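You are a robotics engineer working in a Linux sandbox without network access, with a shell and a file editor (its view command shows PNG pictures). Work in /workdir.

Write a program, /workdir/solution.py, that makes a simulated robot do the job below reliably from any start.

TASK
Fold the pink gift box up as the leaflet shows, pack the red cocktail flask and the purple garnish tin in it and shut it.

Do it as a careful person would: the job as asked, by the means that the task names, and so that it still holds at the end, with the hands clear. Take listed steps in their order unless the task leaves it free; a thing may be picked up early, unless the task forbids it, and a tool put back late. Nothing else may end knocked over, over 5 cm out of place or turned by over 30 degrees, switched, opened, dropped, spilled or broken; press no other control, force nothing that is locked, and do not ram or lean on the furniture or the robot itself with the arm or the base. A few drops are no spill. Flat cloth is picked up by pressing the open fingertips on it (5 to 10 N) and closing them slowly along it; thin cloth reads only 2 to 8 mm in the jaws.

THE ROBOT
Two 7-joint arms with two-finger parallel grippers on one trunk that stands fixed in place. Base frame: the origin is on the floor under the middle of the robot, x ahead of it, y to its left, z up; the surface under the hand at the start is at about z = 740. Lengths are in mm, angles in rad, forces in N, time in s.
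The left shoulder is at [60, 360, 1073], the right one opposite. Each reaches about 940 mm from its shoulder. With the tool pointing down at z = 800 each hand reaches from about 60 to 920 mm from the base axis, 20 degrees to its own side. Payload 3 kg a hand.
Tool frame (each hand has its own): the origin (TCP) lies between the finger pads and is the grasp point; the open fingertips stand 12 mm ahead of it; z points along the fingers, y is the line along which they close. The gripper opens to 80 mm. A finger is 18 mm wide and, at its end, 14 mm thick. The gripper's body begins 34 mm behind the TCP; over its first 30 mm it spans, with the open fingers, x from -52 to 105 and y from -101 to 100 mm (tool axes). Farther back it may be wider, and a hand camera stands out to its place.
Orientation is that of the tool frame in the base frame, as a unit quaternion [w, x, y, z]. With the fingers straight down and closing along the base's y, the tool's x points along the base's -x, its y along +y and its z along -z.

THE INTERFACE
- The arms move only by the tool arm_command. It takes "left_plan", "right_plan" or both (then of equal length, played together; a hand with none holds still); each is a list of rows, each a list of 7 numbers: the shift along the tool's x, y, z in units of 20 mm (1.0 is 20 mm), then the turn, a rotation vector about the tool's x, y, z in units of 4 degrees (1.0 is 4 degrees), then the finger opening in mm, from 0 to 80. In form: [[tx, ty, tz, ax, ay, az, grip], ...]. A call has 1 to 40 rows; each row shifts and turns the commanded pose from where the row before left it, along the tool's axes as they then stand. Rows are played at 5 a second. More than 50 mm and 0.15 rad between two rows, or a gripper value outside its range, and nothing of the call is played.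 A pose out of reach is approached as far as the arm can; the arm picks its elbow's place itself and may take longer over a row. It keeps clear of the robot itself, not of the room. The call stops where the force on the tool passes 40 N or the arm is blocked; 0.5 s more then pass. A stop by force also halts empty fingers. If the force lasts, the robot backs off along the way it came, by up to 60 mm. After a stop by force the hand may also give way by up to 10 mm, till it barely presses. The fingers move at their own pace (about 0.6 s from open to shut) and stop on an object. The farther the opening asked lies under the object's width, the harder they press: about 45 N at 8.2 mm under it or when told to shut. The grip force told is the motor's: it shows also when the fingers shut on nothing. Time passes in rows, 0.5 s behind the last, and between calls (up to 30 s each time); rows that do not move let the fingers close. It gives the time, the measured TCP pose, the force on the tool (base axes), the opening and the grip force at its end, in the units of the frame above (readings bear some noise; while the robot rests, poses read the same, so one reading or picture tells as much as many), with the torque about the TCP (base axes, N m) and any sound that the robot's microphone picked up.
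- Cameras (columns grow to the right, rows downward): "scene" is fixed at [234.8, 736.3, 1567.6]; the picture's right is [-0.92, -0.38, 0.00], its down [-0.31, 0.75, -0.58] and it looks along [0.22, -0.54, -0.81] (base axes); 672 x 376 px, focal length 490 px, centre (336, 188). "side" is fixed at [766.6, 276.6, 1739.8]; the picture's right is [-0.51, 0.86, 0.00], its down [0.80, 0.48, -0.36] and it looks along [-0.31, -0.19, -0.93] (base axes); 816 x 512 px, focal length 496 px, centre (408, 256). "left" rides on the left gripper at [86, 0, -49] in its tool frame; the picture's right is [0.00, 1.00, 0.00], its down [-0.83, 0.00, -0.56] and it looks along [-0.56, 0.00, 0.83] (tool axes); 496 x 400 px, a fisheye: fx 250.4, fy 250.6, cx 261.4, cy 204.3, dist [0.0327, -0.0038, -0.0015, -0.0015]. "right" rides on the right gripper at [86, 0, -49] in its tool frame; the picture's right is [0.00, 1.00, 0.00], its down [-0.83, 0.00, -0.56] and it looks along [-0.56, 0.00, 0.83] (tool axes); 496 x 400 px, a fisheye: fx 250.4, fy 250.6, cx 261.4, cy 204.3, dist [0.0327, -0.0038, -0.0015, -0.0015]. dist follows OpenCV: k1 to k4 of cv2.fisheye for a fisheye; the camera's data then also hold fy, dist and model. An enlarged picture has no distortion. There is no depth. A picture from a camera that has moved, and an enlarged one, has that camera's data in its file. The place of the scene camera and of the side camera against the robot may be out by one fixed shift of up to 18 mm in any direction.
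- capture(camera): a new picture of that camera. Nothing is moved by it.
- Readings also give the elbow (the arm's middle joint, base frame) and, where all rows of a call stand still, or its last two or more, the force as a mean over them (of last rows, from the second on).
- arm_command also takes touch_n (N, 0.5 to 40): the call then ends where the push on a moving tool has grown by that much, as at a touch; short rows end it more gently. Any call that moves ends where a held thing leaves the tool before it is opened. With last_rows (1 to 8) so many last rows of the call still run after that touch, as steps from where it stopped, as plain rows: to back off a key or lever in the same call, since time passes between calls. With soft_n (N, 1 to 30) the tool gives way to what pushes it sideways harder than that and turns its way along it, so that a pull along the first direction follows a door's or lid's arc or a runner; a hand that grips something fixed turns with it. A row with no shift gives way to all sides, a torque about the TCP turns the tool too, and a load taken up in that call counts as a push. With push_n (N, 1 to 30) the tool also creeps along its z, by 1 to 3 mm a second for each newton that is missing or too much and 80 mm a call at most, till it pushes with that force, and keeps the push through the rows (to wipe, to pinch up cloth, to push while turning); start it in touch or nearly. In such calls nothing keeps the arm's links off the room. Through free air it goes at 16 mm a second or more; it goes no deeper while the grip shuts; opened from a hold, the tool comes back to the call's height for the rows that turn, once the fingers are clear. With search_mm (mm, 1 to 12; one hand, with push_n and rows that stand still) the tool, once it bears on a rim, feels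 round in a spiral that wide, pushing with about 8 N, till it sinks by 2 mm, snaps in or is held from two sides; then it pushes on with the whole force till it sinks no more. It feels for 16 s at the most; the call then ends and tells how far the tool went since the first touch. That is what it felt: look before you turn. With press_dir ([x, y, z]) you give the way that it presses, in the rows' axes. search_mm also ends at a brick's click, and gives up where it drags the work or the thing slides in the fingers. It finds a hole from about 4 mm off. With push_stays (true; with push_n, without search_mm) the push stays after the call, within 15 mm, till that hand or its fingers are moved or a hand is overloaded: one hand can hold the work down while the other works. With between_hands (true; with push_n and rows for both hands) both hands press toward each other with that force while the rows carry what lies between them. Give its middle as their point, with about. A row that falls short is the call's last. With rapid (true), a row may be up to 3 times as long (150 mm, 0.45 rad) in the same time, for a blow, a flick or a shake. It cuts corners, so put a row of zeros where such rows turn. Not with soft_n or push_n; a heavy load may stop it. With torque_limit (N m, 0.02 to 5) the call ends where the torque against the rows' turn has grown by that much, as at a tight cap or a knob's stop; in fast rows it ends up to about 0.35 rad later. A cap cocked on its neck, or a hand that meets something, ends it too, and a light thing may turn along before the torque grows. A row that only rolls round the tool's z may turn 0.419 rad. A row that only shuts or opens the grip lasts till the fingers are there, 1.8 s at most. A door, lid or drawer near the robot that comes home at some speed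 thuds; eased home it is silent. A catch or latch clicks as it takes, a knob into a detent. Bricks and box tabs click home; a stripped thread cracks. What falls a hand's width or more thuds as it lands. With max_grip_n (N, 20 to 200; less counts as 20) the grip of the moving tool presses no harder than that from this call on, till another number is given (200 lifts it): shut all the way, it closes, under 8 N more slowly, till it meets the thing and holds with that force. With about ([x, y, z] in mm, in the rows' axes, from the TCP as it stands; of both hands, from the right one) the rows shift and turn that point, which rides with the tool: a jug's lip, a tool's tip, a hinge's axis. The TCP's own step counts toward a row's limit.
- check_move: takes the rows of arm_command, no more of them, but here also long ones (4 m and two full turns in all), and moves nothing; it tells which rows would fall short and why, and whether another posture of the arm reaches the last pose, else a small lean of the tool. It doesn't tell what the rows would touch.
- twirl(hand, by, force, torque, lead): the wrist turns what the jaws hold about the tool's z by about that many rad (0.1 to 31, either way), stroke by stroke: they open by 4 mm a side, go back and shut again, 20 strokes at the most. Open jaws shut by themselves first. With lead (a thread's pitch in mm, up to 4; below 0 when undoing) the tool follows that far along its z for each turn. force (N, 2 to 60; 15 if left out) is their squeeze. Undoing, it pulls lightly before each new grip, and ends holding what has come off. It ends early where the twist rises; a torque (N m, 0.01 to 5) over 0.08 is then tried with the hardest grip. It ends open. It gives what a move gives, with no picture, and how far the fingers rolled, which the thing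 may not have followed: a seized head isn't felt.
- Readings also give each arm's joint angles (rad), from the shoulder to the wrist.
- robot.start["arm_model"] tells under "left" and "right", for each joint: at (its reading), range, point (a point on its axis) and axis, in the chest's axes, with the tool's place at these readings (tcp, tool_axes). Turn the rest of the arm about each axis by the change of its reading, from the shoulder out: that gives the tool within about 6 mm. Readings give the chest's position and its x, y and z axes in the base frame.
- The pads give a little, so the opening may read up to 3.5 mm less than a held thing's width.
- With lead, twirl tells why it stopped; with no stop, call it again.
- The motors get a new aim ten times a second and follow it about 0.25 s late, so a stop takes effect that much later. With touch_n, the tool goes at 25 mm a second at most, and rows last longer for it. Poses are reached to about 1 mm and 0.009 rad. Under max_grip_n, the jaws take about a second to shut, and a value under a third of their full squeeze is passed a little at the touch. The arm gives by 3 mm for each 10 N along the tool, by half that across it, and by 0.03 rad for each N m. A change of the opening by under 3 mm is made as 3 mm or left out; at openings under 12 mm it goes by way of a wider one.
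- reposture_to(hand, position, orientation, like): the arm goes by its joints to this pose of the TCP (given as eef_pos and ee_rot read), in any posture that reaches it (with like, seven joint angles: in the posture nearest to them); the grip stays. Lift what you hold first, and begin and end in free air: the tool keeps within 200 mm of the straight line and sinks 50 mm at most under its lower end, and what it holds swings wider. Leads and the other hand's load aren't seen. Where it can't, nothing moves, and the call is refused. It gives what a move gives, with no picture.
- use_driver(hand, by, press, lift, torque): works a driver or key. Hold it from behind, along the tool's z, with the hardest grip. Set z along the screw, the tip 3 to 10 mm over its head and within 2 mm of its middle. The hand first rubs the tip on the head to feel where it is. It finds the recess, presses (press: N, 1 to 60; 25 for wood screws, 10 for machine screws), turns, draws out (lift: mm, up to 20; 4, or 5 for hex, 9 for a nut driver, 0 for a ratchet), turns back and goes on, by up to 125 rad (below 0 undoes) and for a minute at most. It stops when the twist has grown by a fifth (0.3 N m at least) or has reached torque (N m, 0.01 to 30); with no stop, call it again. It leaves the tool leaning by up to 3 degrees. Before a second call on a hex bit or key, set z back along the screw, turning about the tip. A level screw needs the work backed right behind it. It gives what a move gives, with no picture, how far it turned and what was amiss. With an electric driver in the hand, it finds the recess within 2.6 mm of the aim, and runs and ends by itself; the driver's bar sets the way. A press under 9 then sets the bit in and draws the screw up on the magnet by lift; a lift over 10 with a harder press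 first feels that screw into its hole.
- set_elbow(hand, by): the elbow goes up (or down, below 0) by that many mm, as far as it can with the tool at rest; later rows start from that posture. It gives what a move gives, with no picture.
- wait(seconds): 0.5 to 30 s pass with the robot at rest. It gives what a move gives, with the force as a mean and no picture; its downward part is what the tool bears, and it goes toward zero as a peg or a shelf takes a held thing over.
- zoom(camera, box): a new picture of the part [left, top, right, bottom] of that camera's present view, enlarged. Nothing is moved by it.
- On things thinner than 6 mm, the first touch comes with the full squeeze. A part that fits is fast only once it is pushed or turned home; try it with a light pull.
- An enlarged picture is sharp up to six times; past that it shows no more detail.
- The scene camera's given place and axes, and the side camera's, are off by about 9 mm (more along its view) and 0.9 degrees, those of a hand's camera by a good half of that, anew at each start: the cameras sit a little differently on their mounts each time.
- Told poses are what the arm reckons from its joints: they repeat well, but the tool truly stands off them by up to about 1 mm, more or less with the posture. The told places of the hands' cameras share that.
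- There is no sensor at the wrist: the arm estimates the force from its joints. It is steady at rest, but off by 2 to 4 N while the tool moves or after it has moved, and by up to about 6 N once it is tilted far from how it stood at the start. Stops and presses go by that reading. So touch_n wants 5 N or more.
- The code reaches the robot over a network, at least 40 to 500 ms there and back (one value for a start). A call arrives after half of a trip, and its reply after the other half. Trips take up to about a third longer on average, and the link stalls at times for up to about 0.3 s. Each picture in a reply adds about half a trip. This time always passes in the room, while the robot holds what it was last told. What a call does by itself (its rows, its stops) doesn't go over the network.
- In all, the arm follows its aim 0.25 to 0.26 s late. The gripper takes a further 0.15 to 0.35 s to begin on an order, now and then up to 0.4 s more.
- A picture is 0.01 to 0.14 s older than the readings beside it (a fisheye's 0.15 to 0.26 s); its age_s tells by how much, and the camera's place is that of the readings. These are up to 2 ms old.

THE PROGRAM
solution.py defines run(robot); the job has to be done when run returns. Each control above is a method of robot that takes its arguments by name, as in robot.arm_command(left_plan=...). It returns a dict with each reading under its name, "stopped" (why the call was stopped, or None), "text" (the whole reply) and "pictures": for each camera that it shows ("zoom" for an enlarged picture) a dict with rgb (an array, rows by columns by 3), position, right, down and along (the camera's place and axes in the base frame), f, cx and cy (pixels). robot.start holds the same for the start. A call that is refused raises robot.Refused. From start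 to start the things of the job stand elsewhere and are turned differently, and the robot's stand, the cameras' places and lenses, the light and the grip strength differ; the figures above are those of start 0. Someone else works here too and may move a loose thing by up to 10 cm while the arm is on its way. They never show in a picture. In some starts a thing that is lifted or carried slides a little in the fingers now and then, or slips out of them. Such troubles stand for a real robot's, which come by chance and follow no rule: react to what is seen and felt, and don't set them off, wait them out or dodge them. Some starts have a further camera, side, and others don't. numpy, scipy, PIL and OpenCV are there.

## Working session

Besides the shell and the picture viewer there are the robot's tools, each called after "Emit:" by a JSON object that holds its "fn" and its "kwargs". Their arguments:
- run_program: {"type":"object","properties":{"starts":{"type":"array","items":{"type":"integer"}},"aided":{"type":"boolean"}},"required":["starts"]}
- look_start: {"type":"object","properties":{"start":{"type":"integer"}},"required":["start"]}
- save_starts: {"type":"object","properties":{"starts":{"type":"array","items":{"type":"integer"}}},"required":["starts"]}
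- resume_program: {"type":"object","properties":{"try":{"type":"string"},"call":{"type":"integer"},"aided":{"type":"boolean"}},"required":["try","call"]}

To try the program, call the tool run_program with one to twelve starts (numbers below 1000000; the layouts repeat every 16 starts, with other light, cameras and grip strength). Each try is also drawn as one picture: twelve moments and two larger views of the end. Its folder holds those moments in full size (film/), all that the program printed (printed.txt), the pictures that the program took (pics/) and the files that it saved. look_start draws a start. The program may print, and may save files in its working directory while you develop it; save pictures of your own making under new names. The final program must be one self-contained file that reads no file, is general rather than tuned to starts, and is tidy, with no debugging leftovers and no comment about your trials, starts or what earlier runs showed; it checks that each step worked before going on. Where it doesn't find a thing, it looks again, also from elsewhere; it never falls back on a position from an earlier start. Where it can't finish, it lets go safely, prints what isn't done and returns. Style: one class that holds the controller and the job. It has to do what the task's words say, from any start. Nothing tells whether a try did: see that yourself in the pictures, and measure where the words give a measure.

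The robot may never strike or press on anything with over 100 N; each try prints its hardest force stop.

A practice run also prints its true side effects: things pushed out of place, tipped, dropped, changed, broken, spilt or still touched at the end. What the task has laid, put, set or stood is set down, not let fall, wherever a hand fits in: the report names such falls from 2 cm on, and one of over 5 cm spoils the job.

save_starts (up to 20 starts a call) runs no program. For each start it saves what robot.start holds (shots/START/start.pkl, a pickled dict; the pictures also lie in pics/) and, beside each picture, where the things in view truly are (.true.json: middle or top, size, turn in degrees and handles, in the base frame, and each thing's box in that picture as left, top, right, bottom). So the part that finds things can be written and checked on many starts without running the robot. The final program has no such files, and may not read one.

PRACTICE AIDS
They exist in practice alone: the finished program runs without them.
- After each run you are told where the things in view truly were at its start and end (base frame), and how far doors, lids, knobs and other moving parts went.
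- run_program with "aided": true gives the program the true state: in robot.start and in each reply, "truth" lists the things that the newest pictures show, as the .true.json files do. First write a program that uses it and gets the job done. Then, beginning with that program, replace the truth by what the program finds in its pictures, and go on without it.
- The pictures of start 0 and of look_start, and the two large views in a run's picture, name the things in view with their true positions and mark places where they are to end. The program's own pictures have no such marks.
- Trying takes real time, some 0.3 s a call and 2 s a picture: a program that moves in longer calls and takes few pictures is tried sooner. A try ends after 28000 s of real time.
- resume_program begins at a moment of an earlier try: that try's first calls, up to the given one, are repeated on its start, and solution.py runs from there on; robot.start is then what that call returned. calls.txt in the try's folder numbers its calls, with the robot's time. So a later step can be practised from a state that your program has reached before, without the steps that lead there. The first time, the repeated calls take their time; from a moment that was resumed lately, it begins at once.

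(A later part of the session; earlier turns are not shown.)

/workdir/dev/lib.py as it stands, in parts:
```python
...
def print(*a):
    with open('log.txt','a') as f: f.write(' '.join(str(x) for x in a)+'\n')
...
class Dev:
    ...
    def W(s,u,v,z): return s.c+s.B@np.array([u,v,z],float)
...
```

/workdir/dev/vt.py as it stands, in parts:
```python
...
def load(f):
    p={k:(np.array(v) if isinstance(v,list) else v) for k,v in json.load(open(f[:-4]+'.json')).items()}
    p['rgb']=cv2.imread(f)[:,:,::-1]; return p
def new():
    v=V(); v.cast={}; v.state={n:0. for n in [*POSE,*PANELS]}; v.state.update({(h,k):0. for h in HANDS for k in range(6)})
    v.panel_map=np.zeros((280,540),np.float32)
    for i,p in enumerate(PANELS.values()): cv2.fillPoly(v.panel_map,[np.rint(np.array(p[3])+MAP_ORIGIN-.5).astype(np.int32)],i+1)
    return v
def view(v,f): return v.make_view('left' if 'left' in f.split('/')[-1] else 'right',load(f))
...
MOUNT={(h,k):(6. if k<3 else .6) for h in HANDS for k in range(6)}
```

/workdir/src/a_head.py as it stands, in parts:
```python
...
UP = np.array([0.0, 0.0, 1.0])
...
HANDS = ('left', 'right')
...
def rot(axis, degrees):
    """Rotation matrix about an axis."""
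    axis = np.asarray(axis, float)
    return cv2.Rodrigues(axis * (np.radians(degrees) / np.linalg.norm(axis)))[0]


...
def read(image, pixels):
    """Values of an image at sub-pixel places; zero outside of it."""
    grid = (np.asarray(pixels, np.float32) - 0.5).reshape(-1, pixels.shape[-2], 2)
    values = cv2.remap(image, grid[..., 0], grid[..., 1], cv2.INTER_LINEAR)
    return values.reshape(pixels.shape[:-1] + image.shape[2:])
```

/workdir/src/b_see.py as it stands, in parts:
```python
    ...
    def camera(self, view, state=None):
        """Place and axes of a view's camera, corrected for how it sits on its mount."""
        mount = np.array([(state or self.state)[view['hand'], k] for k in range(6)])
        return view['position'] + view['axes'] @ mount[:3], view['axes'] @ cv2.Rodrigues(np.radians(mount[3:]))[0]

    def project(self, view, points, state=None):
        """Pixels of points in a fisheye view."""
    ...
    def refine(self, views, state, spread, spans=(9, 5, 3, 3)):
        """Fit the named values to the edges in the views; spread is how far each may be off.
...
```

```bash
cd /workdir; for r in 023 024 025 030 031 035 036 040; do echo "### $r"; cut -c1-230 runs/${r}_start10/log.txt; done
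```

```text
### 023
[0] start bw=-0 fw=-0 iw=-0 lfe=-0 ls=-0 l=0 lf=0 rbe=0 rfe=-0 rlw=0 rs=-0 wt=-0 | box [651.  148.9] 105.1 0 741.0
   press 6 [ 2.7 -1.7 11.5] [ 0.9 -1.4  6.7] [651.0, 149.0, 741.0]
   press 12.8 [ 2.5  0.7 21. ] [ 1.5 -3.2 13.4] [651.0, 149.0, 741.0]
   press 14.8 [ 3.8 -1.  25. ] [ 1.7 -3.7 15.3] [651.0, 149.0, 741.0]
[12] held bw=0 fw=-0 iw=-0 lbe=0 lfe=0 llw=0 ls=0 l=-0 lf=0 rbe=0 rfe=-0 rlw=0 rs=0 wt=-0 | box [651.  148.9] 105.1 0 741.0
right side table 0.7 [-0.9  1.5  4.6] edge [51.7  1. ] [0.9 9.7 1.1]
    49.0 [34.3 35.4] [34.5 35.2] [0.6 9.7 3.3] [652.0, 149.0, 741.0]
   top 82 got 80.4 [0.8 2.3 4. ] rest 44.3 box [652.0, 149.0, 741.0] -165.0 0
[30]   rest bw=0 fw=0 iw=-0 lbe=0 lfe=-0 llw=0 ls=0 l=-0 lf=0 rbe=0 rfe=-0 rlw=0 rs=44 wt=-0 | box [652.2 148.9] 104.6 0 741.0
grab 0.0 25.5
[44] grabbed bw=-0 fw=0 iw=0 lbe=0 lfe=0 llw=0 ls=0 l=0 lf=0 rbe=0 rfe=-0 rlw=0 rs=44 wt=0 | box [657.  149.1] 104.3 0 741.0
[46] carried bw=-0 fw=0 iw=0 lbe=0 lfe=0 llw=0 ls=0 l=0 lf=0 rbe=0 rfe=-0 rlw=0 rs=43 wt=0 | box [657.  149.3] 104.2 0 741.0
[49] over bw=-0 fw=0 iw=0 lbe=0 lfe=0 llw=0 ls=0 l=0 lf=0 rbe=0 rfe=-0 rlw=0 rs=42 wt=0 | box [660.1 147.9] 104.2 0 741.0
[63] left bw=-0 fw=0 iw=0 lbe=0 lfe=0 llw=0 ls=0 l=0 lf=0 rbe=0 rfe=-0 rlw=0 rs=42 wt=0 | box [660.1 147.9] 104.2 0 741.0
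0 20 []
0 40 []
-8 20 []
-8 40 []
grab 7.0 35.1
[73] grabbed bw=0 fw=-0 iw=0 lbe=0 lfe=0 llw=0 ls=0 l=-0 lf=0 rbe=0 rfe=-0 rlw=0 rs=57 wt=0 | box [687.2 153.3] 103.3 0 741.0
   press 6 [-3.8  5.8 24.1] [ 1.  -1.8 13.3] [687.0, 153.0, 741.0]
[75] clamped bw=0 fw=-0 iw=0 lbe=0 lfe=0 llw=0 ls=0 l=-0 lf=0 rbe=0 rfe=-0 rlw=0 rs=56 wt=0 | box [687.3 153.3] 103.2 0 741.0
left side table 0.6 [1.9 2.  3.8] edge [51.9  2.9] [ 2.9 -8.9 -1.4]
    1.2 [41.9 41.9] [43.  41.9] [  4.6 -27.8   4.5] [681.0, 155.0, 759.0]
FAIL prise
### 024
[0] start bw=-0 fw=-0 iw=-0 lfe=-0 ls=-0 l=0 lf=0 rbe=0 rfe=-0 rlw=0 rs=-0 wt=-0 | box [651.  148.9] 105.1 0 741.0
   press 6 [ 1.6 -1.6 12.3] [ 0.6 -1.3  6.7] [651.0, 149.0, 741.0]
   press 12.4 [ 3.2 -4.1 20.2] [ 1.2 -2.9 13. ] [651.0, 149.0, 741.0]
   press 14.8 [ 3.  -1.9 23.9] [ 1.4 -3.6 15.4] [651.0, 149.0, 741.0]
[12] held bw=0 fw=-0 iw=-0 lbe=0 lfe=-0 llw=0 ls=0 l=-0 lf=0 rbe=0 rfe=-0 rlw=0 rs=0 wt=-0 | box [651.  148.7] 105.0 0 741.0
right side table 0.5 [2.  2.6 4.4] edge [52.1  0.5] [-0.6  8.2  1.4]
    46.2 [35.5 36.2] [35.7 36. ] [ 0.4 13.   7.8] [653.0, 148.0, 741.0]
   top 82 got 79.5 [-0.1  2.1  3.2] rest 43.9 box [653.0, 148.0, 741.0] -165.0 0
[30]   rest bw=0 fw=0 iw=-0 lbe=0 lfe=-0 llw=0 ls=0 l=-0 lf=0 rbe=0 rfe=0 rlw=0 rs=44 wt=-0 | box [652.8 148.3] 104.6 0 741.0
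grab 43.9 2.9 35.2 [ 0.5 -1.5  3.3] expect [641.  144.9]
box [651.0, 147.0, 741.0] -165.0 0 bw=0 fw=0 iw=-0 lbe=0 lfe=-0 llw=0 ls=0 l=-0 lf=0 rbe=0 rfe=0 rlw=0 rs=49 wt=-0
[45] carried bw=0 fw=0 iw=-0 lbe=0 lfe=0 llw=0 ls=0 l=-0 lf=0 rbe=0 rfe=0 rlw=0 rs=51 wt=-0 | box [558.9 188.3] 90.0 0 741.0
[52] left bw=0 fw=0 iw=-0 lbe=0 lfe=0 llw=0 ls=0 l=-0 lf=0 rbe=0 rfe=0 rlw=0 rs=44 wt=-0 | box [557.6 188.3] 90.1 0 741.0
180 -12 0 .AA ... ... | ... ... ... | ... ... ... | 
180 -5 0 AAA .AA .AA | AAA .AA ... | ..A ... ... | 
0 -12 0 .AA ... ... | ... ... ... | ... ... ... | 
90 0 0 .AA .AA .AA | .AA .AA .AA | .AA .AA ... | 
90 -15 0 ..A ... ... | ... ... ... | ... ... ... | 
90 0 6 ..A ..A ..A | ..A ..A ..A | ..A ... ... | 
90 -15 6 ... ... ... | ... ... ... | ... ... ... | 
### 025
[52] start bw=0 fw=0 iw=-0 lbe=0 lfe=0 ls=0 lf=0 rbe=0 rfe=0 rlw=0 rs=44 wt=-0 | box [557.6 188.3] 90.1 0 741.0
   press 6 [2.6 0.1 8.9] [ 0.3 -4.1  6.8] [558.0, 188.0, 741.0]
   press 14 [ 1.2  0.4 22.6] [ 2.  -5.5 14.6] [558.0, 188.0, 741.0]
[62] held bw=0 fw=0 iw=-0 lbe=0 lfe=0 ls=0 l=-0 lf=0 rbe=0 rfe=0 rlw=0 rs=44 wt=-0 | box [557.7 188.3] 90.2 0 741.0
  NOTE the left forearm leant on something, up to 12 N
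left side table 0.6 [0.6 0.2 2.9] edge [51.1  2.3] [ 1.4 -8.5  0.8]
    49.5 [33.1 35.9] [33.5 35.7] [ 1.1 -8.2  1.7] [556.0, 189.0, 741.0]
   top 85 got 82.4 [ 0.4 -3.8  2.4] rest 43.9 box [556.0, 189.0, 741.0] -179.0 0
[80]   rest bw=0 fw=0 iw=-0 lbe=0 lfe=0 ls=44 l=-0 lf=0 rbe=0 rfe=0 rlw=0 rs=44 wt=-0 | box [555.9 189. ] 90.8 0 741.0
[86] both bw=0 fw=0 iw=-0 lbe=0 lfe=0 ls=44 l=-0 lf=0 rbe=0 rfe=0 rlw=0 rs=44 wt=-0 | box [556.1 188.5] 90.9 0 741.0
grab 43.9 2.6 34.7 [-0.  -1.1  2.9] expect [544.8 188.3]
box [555.0, 189.0, 741.0] -179.0 0 bw=0 fw=0 iw=-0 lbe=0 lfe=0 ls=44 l=-0 lf=0 rbe=0 rfe=0 rlw=0 rs=52 wt=-0
[95] over bw=0 fw=0 iw=-0 lbe=0 lfe=0 ls=43 l=-0 lf=0 rbe=0 rfe=0 rlw=0 rs=126 wt=-0 | box [547.3 188.3] 90.9 0 741.0
[106] back bw=0 fw=0 iw=-0 lbe=0 lfe=0 ls=43 l=-0 lf=0 rbe=0 rfe=0 rlw=0 rs=91 wt=-0 | box [549.3 189.6] 90.4 0 741.0
[107] down bw=0 fw=0 iw=-0 lbe=0 lfe=0 ls=43 l=-0 lf=0 rbe=0 rfe=0 rlw=0 rs=91 wt=-0 | box [551.4 191. ] 90.2 0 741.0
[107]  | l [147.9 -61.9 211.8] err[-0.7  1.  -0.2] F[ 0.7  0.2 -0.5] g40.3 | r [-41.2  76.   54. ] err[ 0.5 -2.5  7.5] F[-5.4  3.9 14.8] g2.2
   top 135 got 134.8 [ 1.1 -3.5  1.5] rest 79.8 box [552.0, 192.0, 741.0] -180.0 0
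[143] left front ear got -0.5 bw=0 fw=0 iw=1 lbe=-1 lfe=1 ls=80 l=-0 lf=0 rbe=-1 rfe=0 rlw=1 rs=110 wt=0 | box [535.7 190.3] 90.7 0 741.0
  STOP stopped in row 13 (left hand): the force on the tool passed its limit at 48 N (the readings are from after the stop); the commanded pose is now the measured one
FAIL stopped in row 13 (left hand): the force on the tool passed its limit at 48 N (the readings are from after the stop); the commanded pose is now the measured one
### 030
[125] start bw=0 fw=0 iw=-0 lbe=-1 lfe=-1 ls=80 l=-0 rbe=0 rfe=0 rlw=0 rs=90 wt=-0 | box [551.8 192. ] 90.4 0 741.0
[131] free bw=-0 fw=0 iw=-0 lbe=-1 lfe=-1 llw=0 ls=80 l=0 lf=0 rbe=0 rfe=0 rlw=0 rs=74 wt=-0 | box [552.6 191.6] 90.3 0 742.0
grab 74.5 2.6 34.9 [0.1 0.  0.2] box [553.0, 192.0, 742.0] -180.0 0
[141] clamped [ 0.6  3.2 10.7] bw=0 fw=0 iw=-0 lbe=-1 lfe=-1 llw=0 ls=80 l=-0 lf=0 rbe=0 rfe=0 rlw=0 rs=90 wt=-0 | box [552.8 191.6] 90.4 0 741.0
[150] left back ear pushed bw=0 fw=0 iw=-0 lbe=142 lfe=-1 llw=0 ls=86 l=-0 lf=0 rbe=0 rfe=0 rlw=0 rs=90 wt=-0 | box [553.3 191.6] 90.4 0 741.0
   rest 78.5
[168] right back ear pushed bw=0 fw=0 iw=-0 lbe=78 lfe=-1 llw=0 ls=80 l=-0 lf=0 rbe=148 rfe=0 rlw=0 rs=90 wt=-0 | box [553.7 192. ] 90.7 0 742.0
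   rest 86.7
[184] free bw=0 fw=0 iw=-0 lbe=78 lfe=-1 llw=0 ls=80 l=-0 lf=0 rbe=87 rfe=0 rlw=0 rs=75 wt=-0 | box [553.7 191.6] 90.4 0 741.0
grab 74.7 2.6 34.9 [ 0.2 -1.2  0.4] box [552.0, 192.0, 741.0] -180.0 0
[191] clamped [-0.7 -0.4  7.7] bw=0 fw=0 iw=-0 lbe=78 lfe=-1 llw=0 ls=80 l=-0 lf=0 rbe=87 rfe=0 rlw=0 rs=90 wt=-0 | box [554.5 192.5] 90.3 0 741.0
[200] left front ear pushed bw=0 fw=0 iw=-0 lbe=78 lfe=141 llw=0 ls=82 l=-0 lf=0 rbe=87 rfe=0 rlw=0 rs=90 wt=-0 | box [555.5 191.6] 89.7 0 741.0
   rest 83.0
[220] right front ear pushed bw=0 fw=0 iw=-0 lbe=78 lfe=83 llw=0 ls=78 l=-0 lf=0 rbe=87 rfe=145 rlw=0 rs=90 wt=-0 | box [555.6 191.7] 90.2 0 741.0
   rest 85.8
[230] end bw=0 fw=0 iw=-0 lbe=78 lfe=83 llw=0 ls=78 l=-0 lf=0 rbe=87 rfe=86 rlw=0 rs=90 wt=-0 | box [555.4 192. ] 90.2 0 741.0
### 031
[230] start bw=0 fw=0 iw=-0 lbe=78 lfe=83 ls=78 l=-0 rbe=87 rfe=86 rlw=0 rs=90 wt=-0 | box [555.4 192. ] 90.2 0 741.0
pitched fw=0 wt=-0 iw=-0 ls=78 rs=90 lfe=83 rfe=86 box [555.0, 187.0, 761.0] -180.0 14 [554.0, 350.0, 801.0] [1.8 0.4 1.6]
down fw=14 wt=6 iw=5 ls=78 rs=91 lfe=83 rfe=86 box [555.0, 191.0, 743.0] 180.0 1 [-1.2  2.7  8.7]
up fw=90 wt=7 iw=4 ls=77 rs=90 lfe=91 rfe=90 box [556.0, 191.0, 742.0] 180.0 0 [ 4.  -0.6 -1.3]
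rest fw=50 wt=1 iw=1 ls=77 rs=90 lfe=83 rfe=87 box [556.0, 191.0, 741.0] 180.0 0
0 fw=88 wt=3 iw=2 ls=77 rs=90 lfe=89 rfe=90 box [556.0, 191.0, 741.0] 180.0 0
30 55 fw=91 wt=14 iw=12 ls=77 rs=90 lfe=92 rfe=90 box [556.0, 190.0, 742.0] 180.0 0 [ 4.  -0.8 -0.7] 54.1 0.1
60 55 fw=91 wt=35 iw=19 ls=78 rs=90 lfe=98 rfe=107 box [557.0, 190.0, 741.0] 179.0 0 [ 6.  -0.9  0.6] 54.1 0.0
80 55 fw=91 wt=52 iw=19 ls=81 rs=90 lfe=101 rfe=104 box [556.0, 190.0, 741.0] 180.0 0 [ 4.  -0.2  3.7] 54.4 0.2
100 55 fw=91 wt=71 iw=19 ls=86 rs=90 lfe=104 rfe=103 box [556.0, 190.0, 741.0] 180.0 0 [ 3.  -0.3  4.7] 54.4 0.1
115 33 fw=90 wt=87 iw=17 ls=90 rs=90 lfe=98 rfe=91 box [556.0, 190.0, 741.0] 180.0 0 [ 3.9 -1.4  5.2] 33.0 2.1
130 27 fw=90 wt=97 iw=22 ls=90 rs=90 lfe=93 rfe=92 box [556.0, 190.0, 741.0] 179.0 0 [ 9.4  1.4 11.2] 28.2 2.8
145 22 fw=90 wt=98 iw=44 ls=90 rs=90 lfe=92 rfe=91 box [556.0, 189.0, 741.0] 179.0 0 [6.2 0.5 9.1] 23.0 4.5
  STOP stopped in row 4 (left hand): the held thing left the tool; the commanded pose is now the measured one
FAIL stopped in row 4 (left hand): the held thing left the tool; the commanded pose is now the measured one
### 035
[291] start bw=0 fw=90 iw=100 lbe=78 lfe=90 llw=0 ls=89 l=-0 rbe=86 rfe=90 rs=90 wt=79 | box [556.9 183.6] 89.5 0 741.0
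  NOTE heard: click, click
56 fw=90 wt=80 iw=99 ls=89 rs=90 lfe=90 rfe=90 box [557.0, 184.0, 741.0] 179.0 0 [0.9 1.8 4.9] ['heard: click, click']
53 fw=90 wt=82 iw=97 ls=89 rs=90 lfe=90 rfe=90 box [557.0, 184.0, 741.0] 179.0 0 [ 0.8  4.1 13. ] []
50 fw=90 wt=88 iw=92 ls=89 rs=90 lfe=91 rfe=90 box [557.0, 184.0, 741.0] 179.0 0 [-0.5  5.9 18.8] []
47 fw=90 wt=90 iw=89 ls=89 rs=90 lfe=90 rfe=90 box [557.0, 184.0, 741.0] 179.0 0 [ 0.4  8.1 26.7] []
44 fw=90 wt=93 iw=86 ls=90 rs=90 lfe=90 rfe=90 box [557.0, 184.0, 741.0] 179.0 0 [ 1.   9.4 32.1] []
off fw=90 wt=93 iw=86 ls=90 rs=90 lfe=90 rfe=90 box [557.0, 183.0, 742.0] 179.0 0
off fw=90 wt=93 iw=86 ls=90 rs=90 lfe=90 rfe=90 box [557.0, 183.0, 742.0] 179.0 0
clock: 309.8
left_eef_pos: [556.6, 223.7, 821.0]
left_ee_rot: [0.001, 0.006, 1.0, 0.0]
left_ft_force: [-1.2, 0.2, -0.4]
left_moment: [-0.04, -0.03, 0.11]
left_gripper_width: 0.0
left_finger_force: 26.5
left_joint angles: [-0.677, 0.588, 0.881, 2.285, -0.824, 0.625, 0.822]
left_elbow: [270.9, 448.1, 1307.0]
right_eef_pos: [495.3, -16.7, 891.4]
right_ee_rot: [0.002, -0.705, 0.71, -0.001]
right_ft_force: [0.2, -0.1, 0.6]
right_moment: [0.03, -0.09, 0.05]
right_gripper_width: 39.7
right_finger_force: 0.1
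right_joint angles: [0.23, 0.312, 0.436, 2.203, -0.215, 0.661, -0.747]
right_elbow: [216.1, -288.1, 1351.0]
left joints allow a turn about the tool's z of: [4.712, -2.443]
chest position: [-0.2, 0.0, 1073.0]
chest axes: [[1.0, 0.0, 0.0001], [0.0, 1.0, 0.0], [-0.0001, 0.0, 1.0]]
### 036
[311] start bw=-0 fw=90 iw=86 lbe=78 lfe=90 ls=90 l=0 lf=0 rbe=86 rfe=90 rlw=0 rs=90 wt=93 | box [557.2 183.4] 89.4 0 742.0
   press 6 [-1.4  0.7 14.5] [-0.7 -0.6  6.5] [557.0, 183.0, 742.0]
   press 11.2 [-2.7  2.2 27.1] [-1.3 -1.6 11.6] [557.0, 183.0, 742.0]
left lid wing table 0.6 [-1.6  3.3  3.4] edge [43.3  1.8] [  0.1 -11.   -1.5]
    48.4 [29.  28.9] [-2.4 -6.2  2.4] [559.0, 183.0, 742.0]
   top 158 got 152.0 [0.8 0.4 4.6] rest 90.5 box [561.0, 181.0, 742.0] 178.0 0
   press 6 [-3.1 -1.2 12.3] [-0.1 -1.7  6.7] [561.0, 181.0, 742.0]
   press 12.4 [-3.8  0.9 25.5] [-1.  -3.2 12.9] [561.0, 181.0, 742.0]
right lid wing table -2.0 [-1.   1.2 -1.2] edge [42.8 -2.6] [-1.3 10.9  1.4]
    50.1 [27.  26.7] [ 1.3  5.3 -0.8] [561.0, 182.0, 742.0]
   top 158 got 151.7 [0.7 0.1 5. ] rest 90.2 box [557.0, 180.0, 742.0] -180.0 0
   press 6 [-0.7  0.6 11. ] [ 0.4 -2.1  6.7] [556.0, 181.0, 742.0]
   press 13.0 [-3.3  1.1 27.4] [-0.6 -3.7 13.6] [556.0, 181.0, 742.0]
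lid flap table 0.4 [-1.   0.   3.7] edge [43.9  0.5] [-11.3   2.2   1.1]
    49.0 [28.7 28.6] [-9.2  2.   6.5] [556.0, 182.0, 742.0]
   top 90 got 88.1 [-2.1 -1.2  0.2] rest 48.5 box [556.0, 182.0, 742.0] -180.0 0
[416] end bw=-0 fw=90 iw=86 lbe=82 lfe=90 llw=85 ls=90 l=0 lf=48 rbe=86 rfe=90 rlw=90 rs=90 wt=93 | box [556.4 182.4] 90.2 0 742.0
### 040
[416] start bw=-0 fw=90 iw=86 lbe=82 llw=85 ls=90 l=0 lf=48 rbe=86 rlw=90 rs=90 wt=93 | box [556.4 182.4] 90.2 0 742.0
grab 89.5 2.6 35.0 [-0.2 -0.2 -0.1] box [557.0, 183.0, 742.0] -180.0 0
[427] clamped [ 2.4  2.4 10.5] bw=0 fw=90 iw=86 lbe=82 llw=85 ls=90 l=0 lf=48 rbe=86 rfe=90 rlw=90 rs=90 wt=93 | box [557.4 182.7] 90.3 0 741.0
wing 2.6
lifted bw=52 lid=3 flap=48 lw=85 rw=90 lbe=82 rbe=87 box [558.0, 182.0, 742.0] -180.0 0 [-3.3 -1.   3.1]
rest bw=18 lid=-1 flap=48 lw=85 rw=90 lbe=82 rbe=87 box [558.0, 183.0, 742.0] -180.0 0
18.4 bw=21 lid=0 flap=49 lw=85 rw=90 lbe=82 rbe=87 box [558.0, 183.0, 742.0] -180.0 0 [ 1.3  1.1 -0.9]
40 bw=37 lid=4 flap=48 lw=85 rw=90 lbe=82 rbe=87 box [558.0, 183.0, 742.0] -180.0 0 [-0.4  0.  -1.8]
55 bw=49 lid=8 flap=48 lw=85 rw=90 lbe=82 rbe=87 box [558.0, 183.0, 742.0] -180.0 0 [ 0.4  0.6 -1.5]
70 bw=64 lid=9 flap=48 lw=85 rw=90 lbe=82 rbe=88 box [558.0, 183.0, 742.0] -180.0 0 [-0.4  1.5  0.5]
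85 bw=81 lid=9 flap=48 lw=85 rw=90 lbe=82 rbe=89 box [558.0, 183.0, 742.0] -179.0 0 [ 0.   1.2 -0.3]
93 bw=89 lid=9 flap=48 lw=85 rw=90 lbe=82 rbe=90 box [558.0, 183.0, 742.0] -179.0 0 [ 1.3  0.3 -0.9]
rest bw=40 lid=0 flap=48 lw=85 rw=90 lbe=82 rbe=87 box [558.0, 183.0, 741.0] -180.0 0
[478] free bw=40 fw=90 iw=87 lbe=86 llw=85 ls=89 l=0 lf=48 rbe=87 rfe=90 rlw=90 rs=90 wt=92 | box [558.  182.3] 90.0 0 741.0
red cocktail flask w 51.5 51.5 34.6 [-0.9 -0.7 -0.4] [636.0, -247.0, 809.0] 0
2 [ 0.4  1.4 -0.1] [558.0, 201.0, 752.0]
0 [-0.4 -0.2  4.3] [558.0, 202.0, 752.0]
-1 [-0.3  0.3  4.5] [558.0, 202.0, 752.0]
[20.7 -0.1 12. ] -90.0 0 bw=40 lid=-0 flap=48 lw=85 rw=90 lbe=86 rbe=87 box [558.0, 184.0, 741.0] -180.0 0
purple garnish tin w 50.6 50.6 35.3 [-0.2 -0.7 -0.3] [806.0, -267.0, 808.0] 0
2 [-0.5 -0.1 -0.5] [558.0, 144.0, 752.0]
0 [-0.9 -1.3  4.1] [558.0, 144.0, 751.0]
-1 [ 0.2 -0.2  5.5] [558.0, 144.0, 751.0]
[-40.4   0.6  11. ] 23.0 0 bw=40 lid=-0 flap=48 lw=85 rw=90 lbe=86 rbe=87 box [558.0, 184.0, 741.0] -180.0 0
[527] end bw=40 fw=90 iw=87 lbe=86 llw=85 ls=89 l=-0 lf=48 rbe=87 rfe=90 rlw=90 rs=90 wt=92 | box [558.  184.3] 90.7 0 741.0
grab 89.8 2.6 34.9 [-0.4 -0.1 -0.2] box [558.0, 184.0, 741.0] -179.0 0
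[535] clamped [ 1.4  3.6 11.6] bw=40 fw=90 iw=87 lbe=86 llw=85 ls=89 l=-0 lf=48 rbe=87 rfe=90 rlw=90 rs=90 wt=92 | box [558.2 184.4] 90.5 0 741.0
up bw=86 lid=6 flap=49 lw=85 rw=90 lbe=86 rbe=89 box [559.0, 185.0, 741.0] -179.0 0 [ 0.1  0.8 -0.4]
80 bw=90 lid=9 flap=49 lw=85 rw=90 lbe=86 rbe=90 box [559.0, 185.0, 742.0] -179.0 0 [ 0.2  0.5 -0.9] [-1.7  0.4  9.8]
68 bw=90 lid=21 flap=49 lw=85 rw=90 lbe=90 rbe=90 box [559.0, 185.0, 741.0] -179.0 0 [-1.1  0.7  0.1] [ 0.5  1.5 11.2]
free bw=90 lid=21 flap=49 lw=85 rw=90 lbe=90 rbe=90 box [559.0, 186.0, 741.0] -180.0 0
55 bw=90 lid=34 flap=49 lw=85 rw=90 lbe=90 rbe=90 box [559.0, 188.0, 741.0] -179.0 0 [-0.9  0.9  0.6]
50 bw=90 lid=38 flap=49 lw=85 rw=90 lbe=90 rbe=90 box [559.0, 188.0, 741.0] -179.0 0 [0.9 0.6 0.6]
45 bw=90 lid=43 flap=49 lw=86 rw=90 lbe=90 rbe=90 box [559.0, 188.0, 741.0] -179.0 0 [ 1.8  0.9 -0.8]
38 bw=90 lid=50 flap=49 lw=87 rw=90 lbe=90 rbe=90 box [559.0, 188.0, 741.0] -179.0 0 [0.8 1.4 0.8]
30 bw=90 lid=58 flap=49 lw=88 rw=90 lbe=90 rbe=90 box [559.0, 188.0, 741.0] -179.0 0 [1.3 0.6 1.4]
24 bw=90 lid=65 flap=49 lw=88 rw=90 lbe=90 rbe=90 box [559.0, 188.0, 741.0] -179.0 0 [0.8 1.5 0.5]
20 bw=90 lid=68 flap=48 lw=88 rw=90 lbe=90 rbe=90 box [560.0, 193.0, 741.0] -180.0 0 [-0.1  1.1 -0.6]
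flap 60 bw=86 lid=76 flap=57 lw=88 rw=90 lbe=89 rbe=89 box [560.0, 193.0, 741.0] -180.0 0 [ 0.1  1.8 -1.1] [-0.9 -1.1  0.6]
flap 75 bw=86 lid=76 flap=69 lw=88 rw=90 lbe=89 rbe=89 box [560.0, 190.0, 741.0] -180.0 0 [-0.8  1.7 -1.4] [ 1.8 -1.3 -0.2]
flap 88 bw=86 lid=76 flap=84 lw=88 rw=90 lbe=89 rbe=89 box [560.0, 190.0, 741.0] -180.0 0 [-1.7  2.  -1.5] [ 2.9 -1.7  1.1]
flap 100 bw=86 lid=75 flap=96 lw=88 rw=90 lbe=89 rbe=89 box [560.0, 190.0, 741.0] -179.0 0 [-2.3  2.3 -1.6] [ 3.2 -0.4  0.6]
lower 16 bw=86 lid=77 flap=100 lw=88 rw=90 lbe=89 rbe=89 box [560.0, 189.0, 741.0] -180.0 0 [-2.9  1.6  2.1] [ 3.2 -1.3 -0.1]
lower 12 bw=87 lid=81 flap=95 lw=88 rw=90 lbe=89 rbe=89 box [560.0, 189.0, 741.0] -180.0 0 [-1.4  1.6  1.9] [ 3.3 -1.5  0.1]
lower 9 bw=87 lid=84 flap=92 lw=88 rw=90 lbe=89 rbe=89 box [560.0, 189.0, 741.0] -180.0 0 [-1.5  1.6  2.1] [ 2.6 -0.9  0.3]
off bw=87 lid=84 flap=92 lw=88 rw=90 lbe=89 rbe=89 box [560.0, 189.0, 741.0] -180.0 0
shut 5 bw=87 lid=88 flap=91 lw=88 rw=90 lbe=89 rbe=90 box [559.0, 189.0, 741.0] -180.0 0 [-0.4  1.7  0.2]
shut 2 bw=88 lid=91 flap=89 lw=88 rw=90 lbe=89 rbe=90 box [560.0, 189.0, 741.0] -180.0 0 [-1.2  0.6  0.2]
shut 0 bw=88 lid=93 flap=87 lw=88 rw=90 lbe=90 rbe=90 box [559.0, 189.0, 741.0] -180.0 0 [ 0.4 -0.8  0.2]
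shut -1.5 bw=88 lid=94 flap=86 lw=88 rw=90 lbe=90 rbe=90 box [559.0, 189.0, 741.0] -180.0 0 [0.  0.2 1.3]
free bw=88 lid=94 flap=86 lw=88 rw=90 lbe=90 rbe=90 box [559.0, 189.0, 741.0] -180.0 0
wait bw=88 lid=94 flap=86 lw=88 rw=90 lbe=90 rbe=90 box [559.0, 189.0, 741.0] -180.0 0
wait bw=88 lid=94 flap=86 lw=88 rw=90 lbe=90 rbe=90 box [559.0, 189.0, 741.0] -180.0 0
wait bw=88 lid=94 flap=86 lw=88 rw=90 lbe=90 rbe=90 box [559.0, 189.0, 741.0] -180.0 0
```

View /workdir/runs/040_start10/film.png

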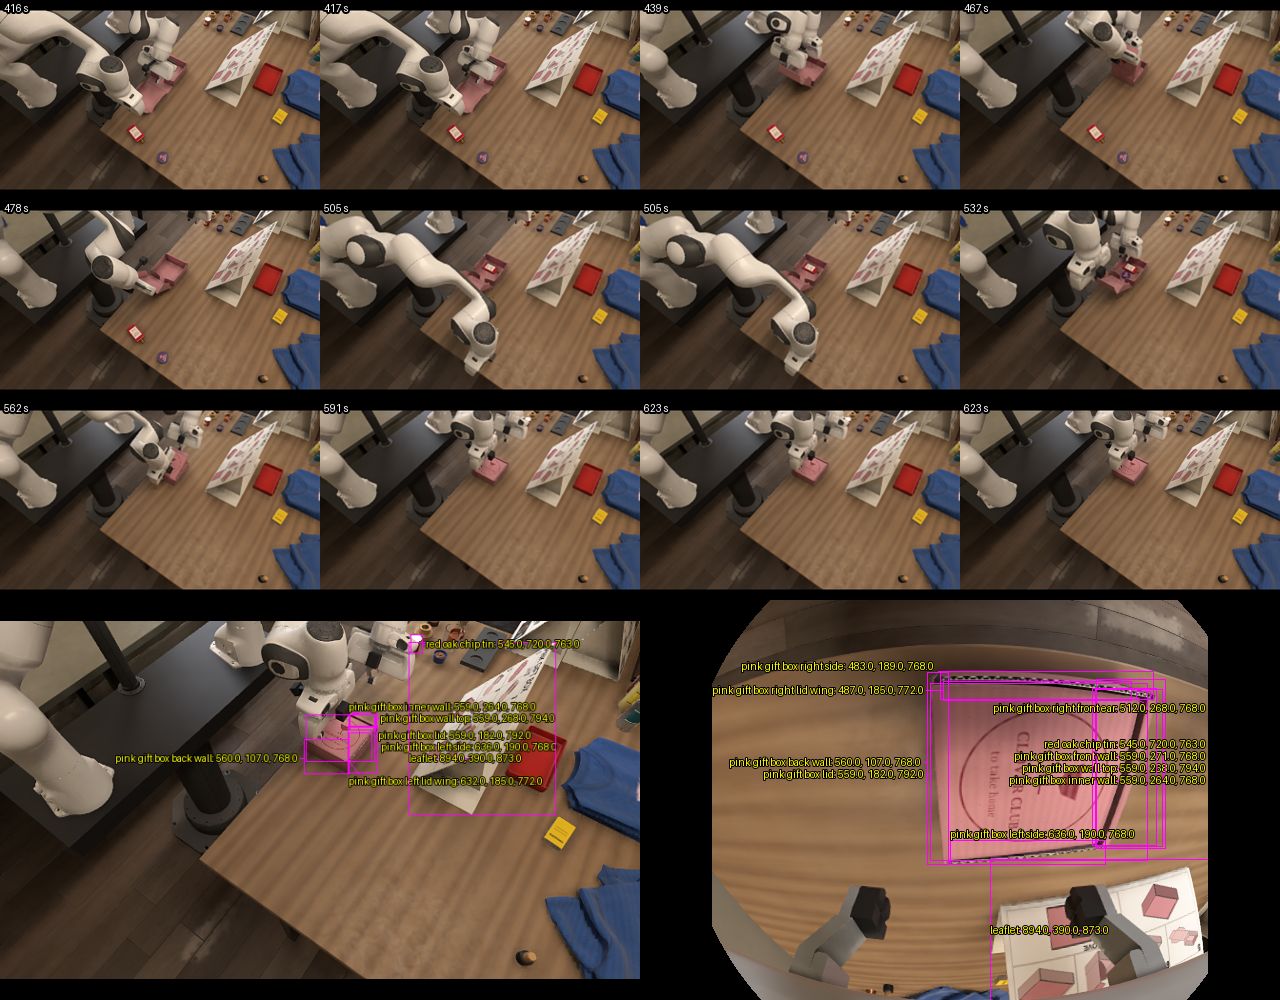

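```bash
cd /workdir; cat > dev/t4.py <<'EOF'
exec(open('/workdir/dev/vt.py').read())
ims=[]
for s in (0,3,5,8,12,15):
    v=new(); W=[view(v,f'/workdir/shots/{s}/pics/000_{h}.png') for h in HANDS]
    print(s,[w['position'] for w in W])
    ims.append(np.hstack([np.ascontiguousarray(w['rgb'][:,:,::-1]).astype(np.uint8) for w in W]))
cv2.imwrite('/workdir/dev/a.png',np.vstack([np.hstack(ims[i:i+2]) for i in range(0,6,2)]))
EOF
python3 dev/t4.py
```

```text
0 [array([ 375. ,  337.1, 1104.2]), array([ 420.1,  -88.6, 1037.9])]
3 [array([ 394.7,  329.7, 1067.2]), array([ 339.5, -573.6, 1039.9])]
5 [array([ 518.1,  137.7, 1124.5]), array([ 389.5, -285.5, 1030.8])]
8 [array([ 505.5,  233. , 1061.4]), array([ 563.1, -187.7, 1106.3])]
12 [array([ 452.2,  102.9, 1034.1]), array([ 407.9, -320.5, 1123.4])]
15 [array([ 573.9,  167.5, 1066.7]), array([ 479. , -305.1, 1090.6])]
```

View /workdir/dev/a.png

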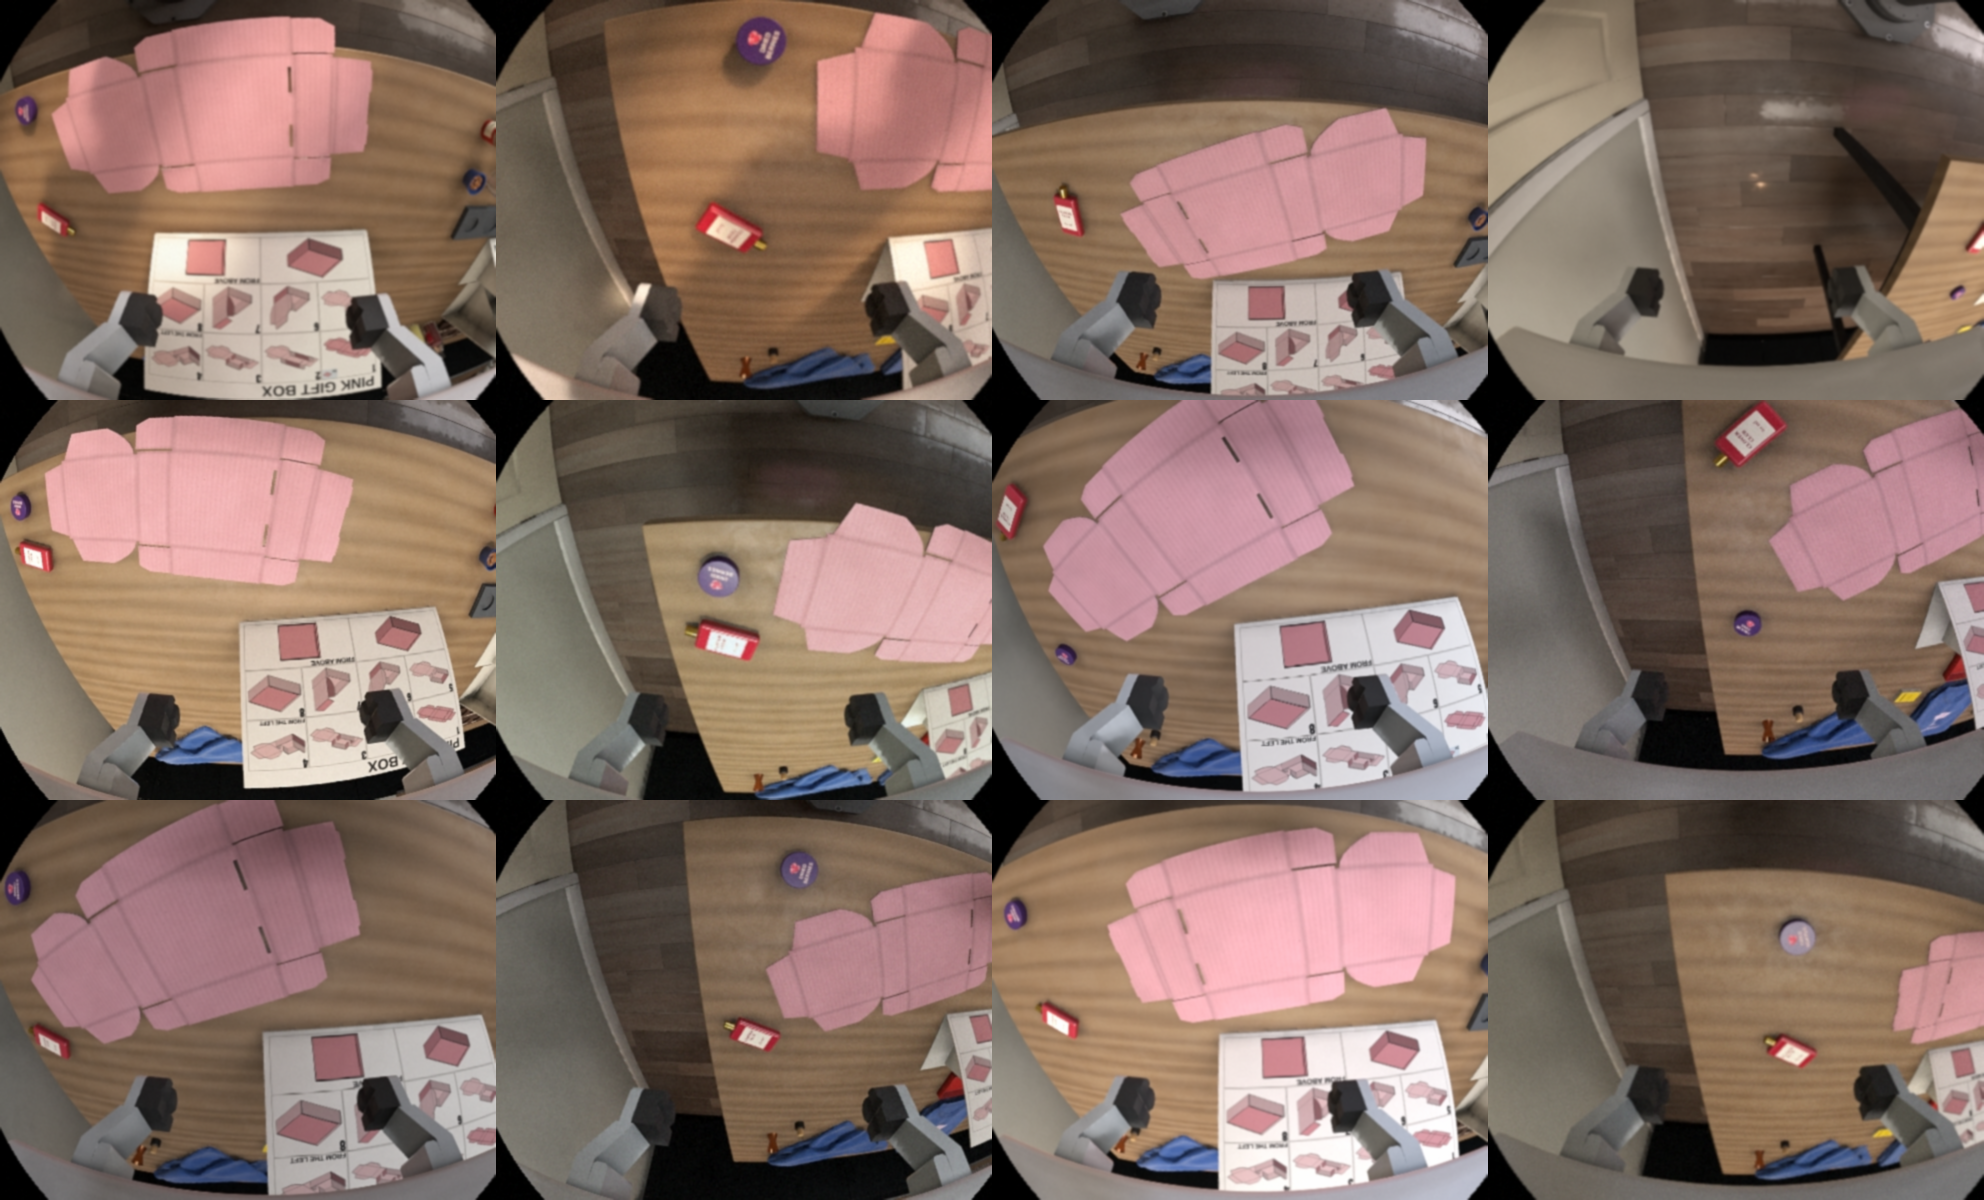

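```bash
cd /workdir; cat > dev/t4.py <<'EOF'
exec(open('/workdir/dev/vt.py').read())
ims=[]
for s in (16,17,19,23,24,29,30,31):
    d=f'/workdir/runs/041_start{s}'; T,c,yaw=pickle.load(open(d+'/truth.pkl','rb')); v=new()
    fs=sorted(glob.glob(d+'/pics/*left.png')+glob.glob(d+'/pics/*right.png')); W=[view(v,f) for f in fs]
    st={**v.state,'x':c[0],'y':c[1],'yaw':yaw}
    st,sig,n,sh=v.refine(W[2:],st,{'x':.1,'y':.1,'yaw':.02,**MOUNT},(20,14,9,5,3,3)); v.state=st
    pickle.dump(st,open(d+'/state.pkl','wb'))
    row=[]
    for name in ('red cocktail flask','purple garnish tin'):
        t=T[name]; 
        if s==16: print(t)
        p=np.array(t['centre'],float); R=rot(UP,t['yaw'])
        a,b=np.meshgrid(np.arange(-80,80,.66),np.arange(-80,80,.66))
        P=p+np.stack([a,b,0*a+8.5],-1)@R.T
        def good(w):
            px=v.project(w,p[None])[0]; return np.linalg.norm(v.camera(w)[0]-p)+(1e4 if not(40<px[0]<460 and 20<px[1]<280) else 0)
        w=min(W,key=good); im=np.ascontiguousarray(read(w['rgb'],v.project(w,P))[:,:,::-1]).astype(np.uint8)
        k=np.array([26,55 if 'flask' in name else 26])/.66; cv2.rectangle(im,tuple((121-k).astype(int).tolist()),tuple((121+k).astype(int).tolist()),(0,255,0))
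        row.append(im)
    ims.append(np.vstack(row)); print(s,T['leaflet']['centre'],T['leaflet']['yaw'],T['leaflet']['size'])
cv2.imwrite('/workdir/dev/a.png',np.hstack(ims))
EOF
python3 dev/t4.py; python3 - <<'EOF'
import json
for s in range(16):
    T={}
    for c in ('left','right','scene','side'):
        try:
            for t in json.load(open(f'/workdir/shots/{s}/pics/000_{c}.true.json'))['things']: T[t['name']]=t
        except Exception as e: pass
    print(s,T['leaflet']['centre'],T['leaflet']['yaw'],[ (n,t['centre']) for n,t in T.items() if 'pink' not in n and n not in('leaflet','red cocktail flask','purple garnish tin')][:3], T['red cocktail flask']['yaw'])
EOF
```

```text
{'name': 'red cocktail flask', 'centre': [666.0, -131.0, 749.0], 'size': [52.0, 110.0, 18.0], 'yaw': -35.0, 'tilt': 0, 'foot_top_z': [740.0, 758.0]}
{'name': 'purple garnish tin', 'centre': [408.0, -93.0, 748.0], 'size': [52.0, 52.0, 17.0], 'yaw': 162.0, 'tilt': 0, 'foot_top_z': [740.0, 757.0]}Traceback (most recent call last):
  File "/workdir/dev/t4.py", line 21, in <module>
    ims.append(np.vstack(row)); print(s,T['leaflet']['centre'],T['leaflet']['yaw'],T['leaflet']['size'])
                                        ~^^^^^^^^^^^
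KeyError: 'leaflet'
Traceback (most recent call last):
  File "<stdin>", line 8, in <module>
KeyError: 'leaflet'
```

View /workdir/dev/a.png

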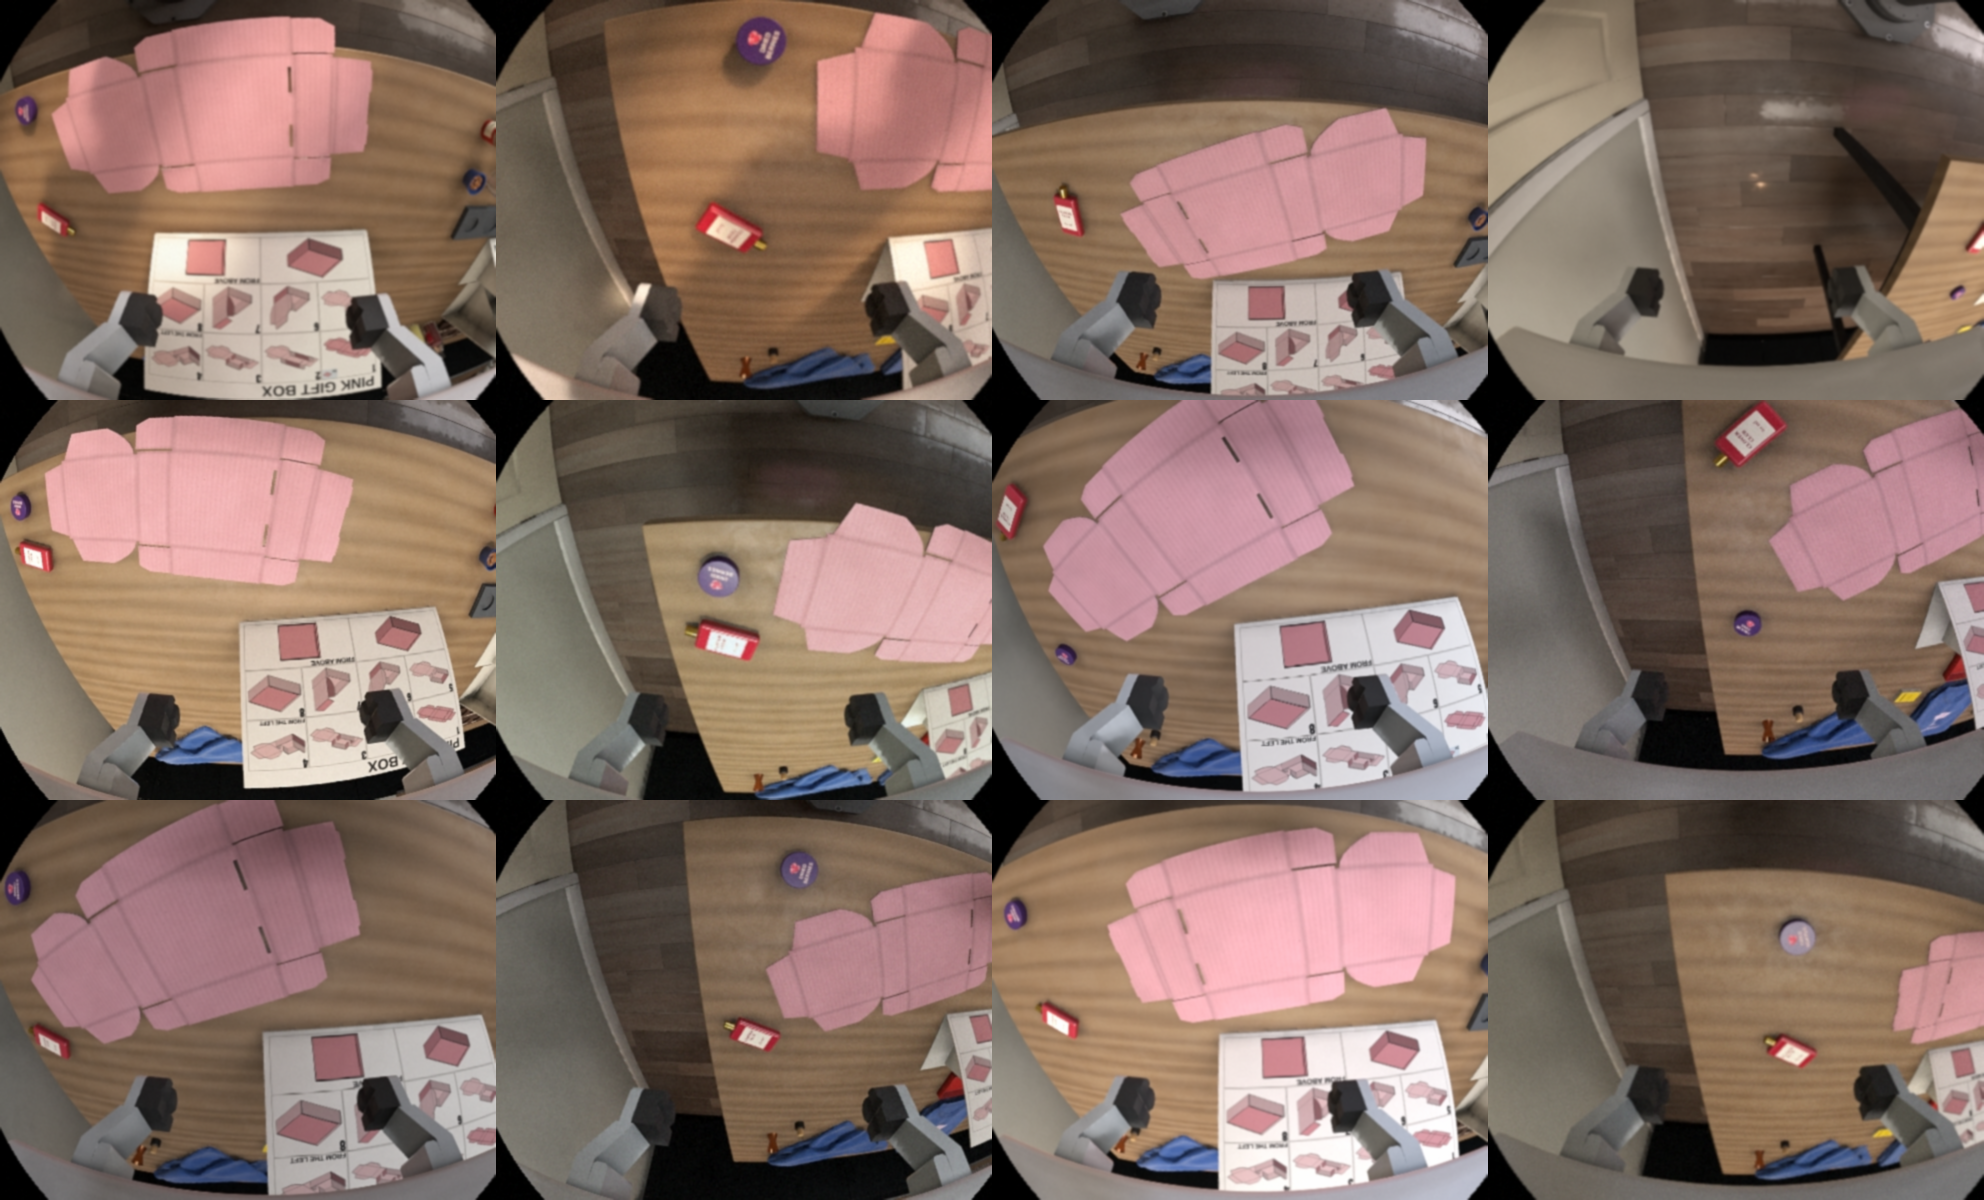

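```bash
cd /workdir; sed -i "s/; print(s,T\['leaflet'\].*$//" dev/t4.py; python3 dev/t4.py >/dev/null && echo ok; python3 - <<'EOF'
import json
for s in range(16):
    T={}
    for c in ('left','right','scene','side'):
        try:
            for t in json.load(open(f'/workdir/shots/{s}/pics/000_{c}.true.json'))['things']: T[t['name']]=t
        except Exception as e: pass
    print(s,[ (n,t.get('centre')) for n,t in T.items() if 'pink' not in n and n not in('red cocktail flask','purple garnish tin')][:3], T['red cocktail flask']['yaw'])
EOF
```

```text
ok
0 [] -35.0
1 [('leaflet', [840.0, 371.0, 873.0])] 141.0
2 [('leaflet', [824.0, 393.0, 873.0])] -91.0
3 [] 77.0
4 [] -5.0
5 [] 161.0
6 [] 16.0
7 [] -30.0
8 [('leaflet', [824.0, 422.0, 873.0])] -138.0
9 [] 111.0
10 [] -106.0
11 [('leaflet', [845.0, 341.0, 873.0])] -43.0
12 [('leaflet', [781.0, 319.0, 873.0])] 154.0
13 [] -21.0
14 [('leaflet', [864.0, 209.0, 873.0])] 54.0
15 [] 148.0
```

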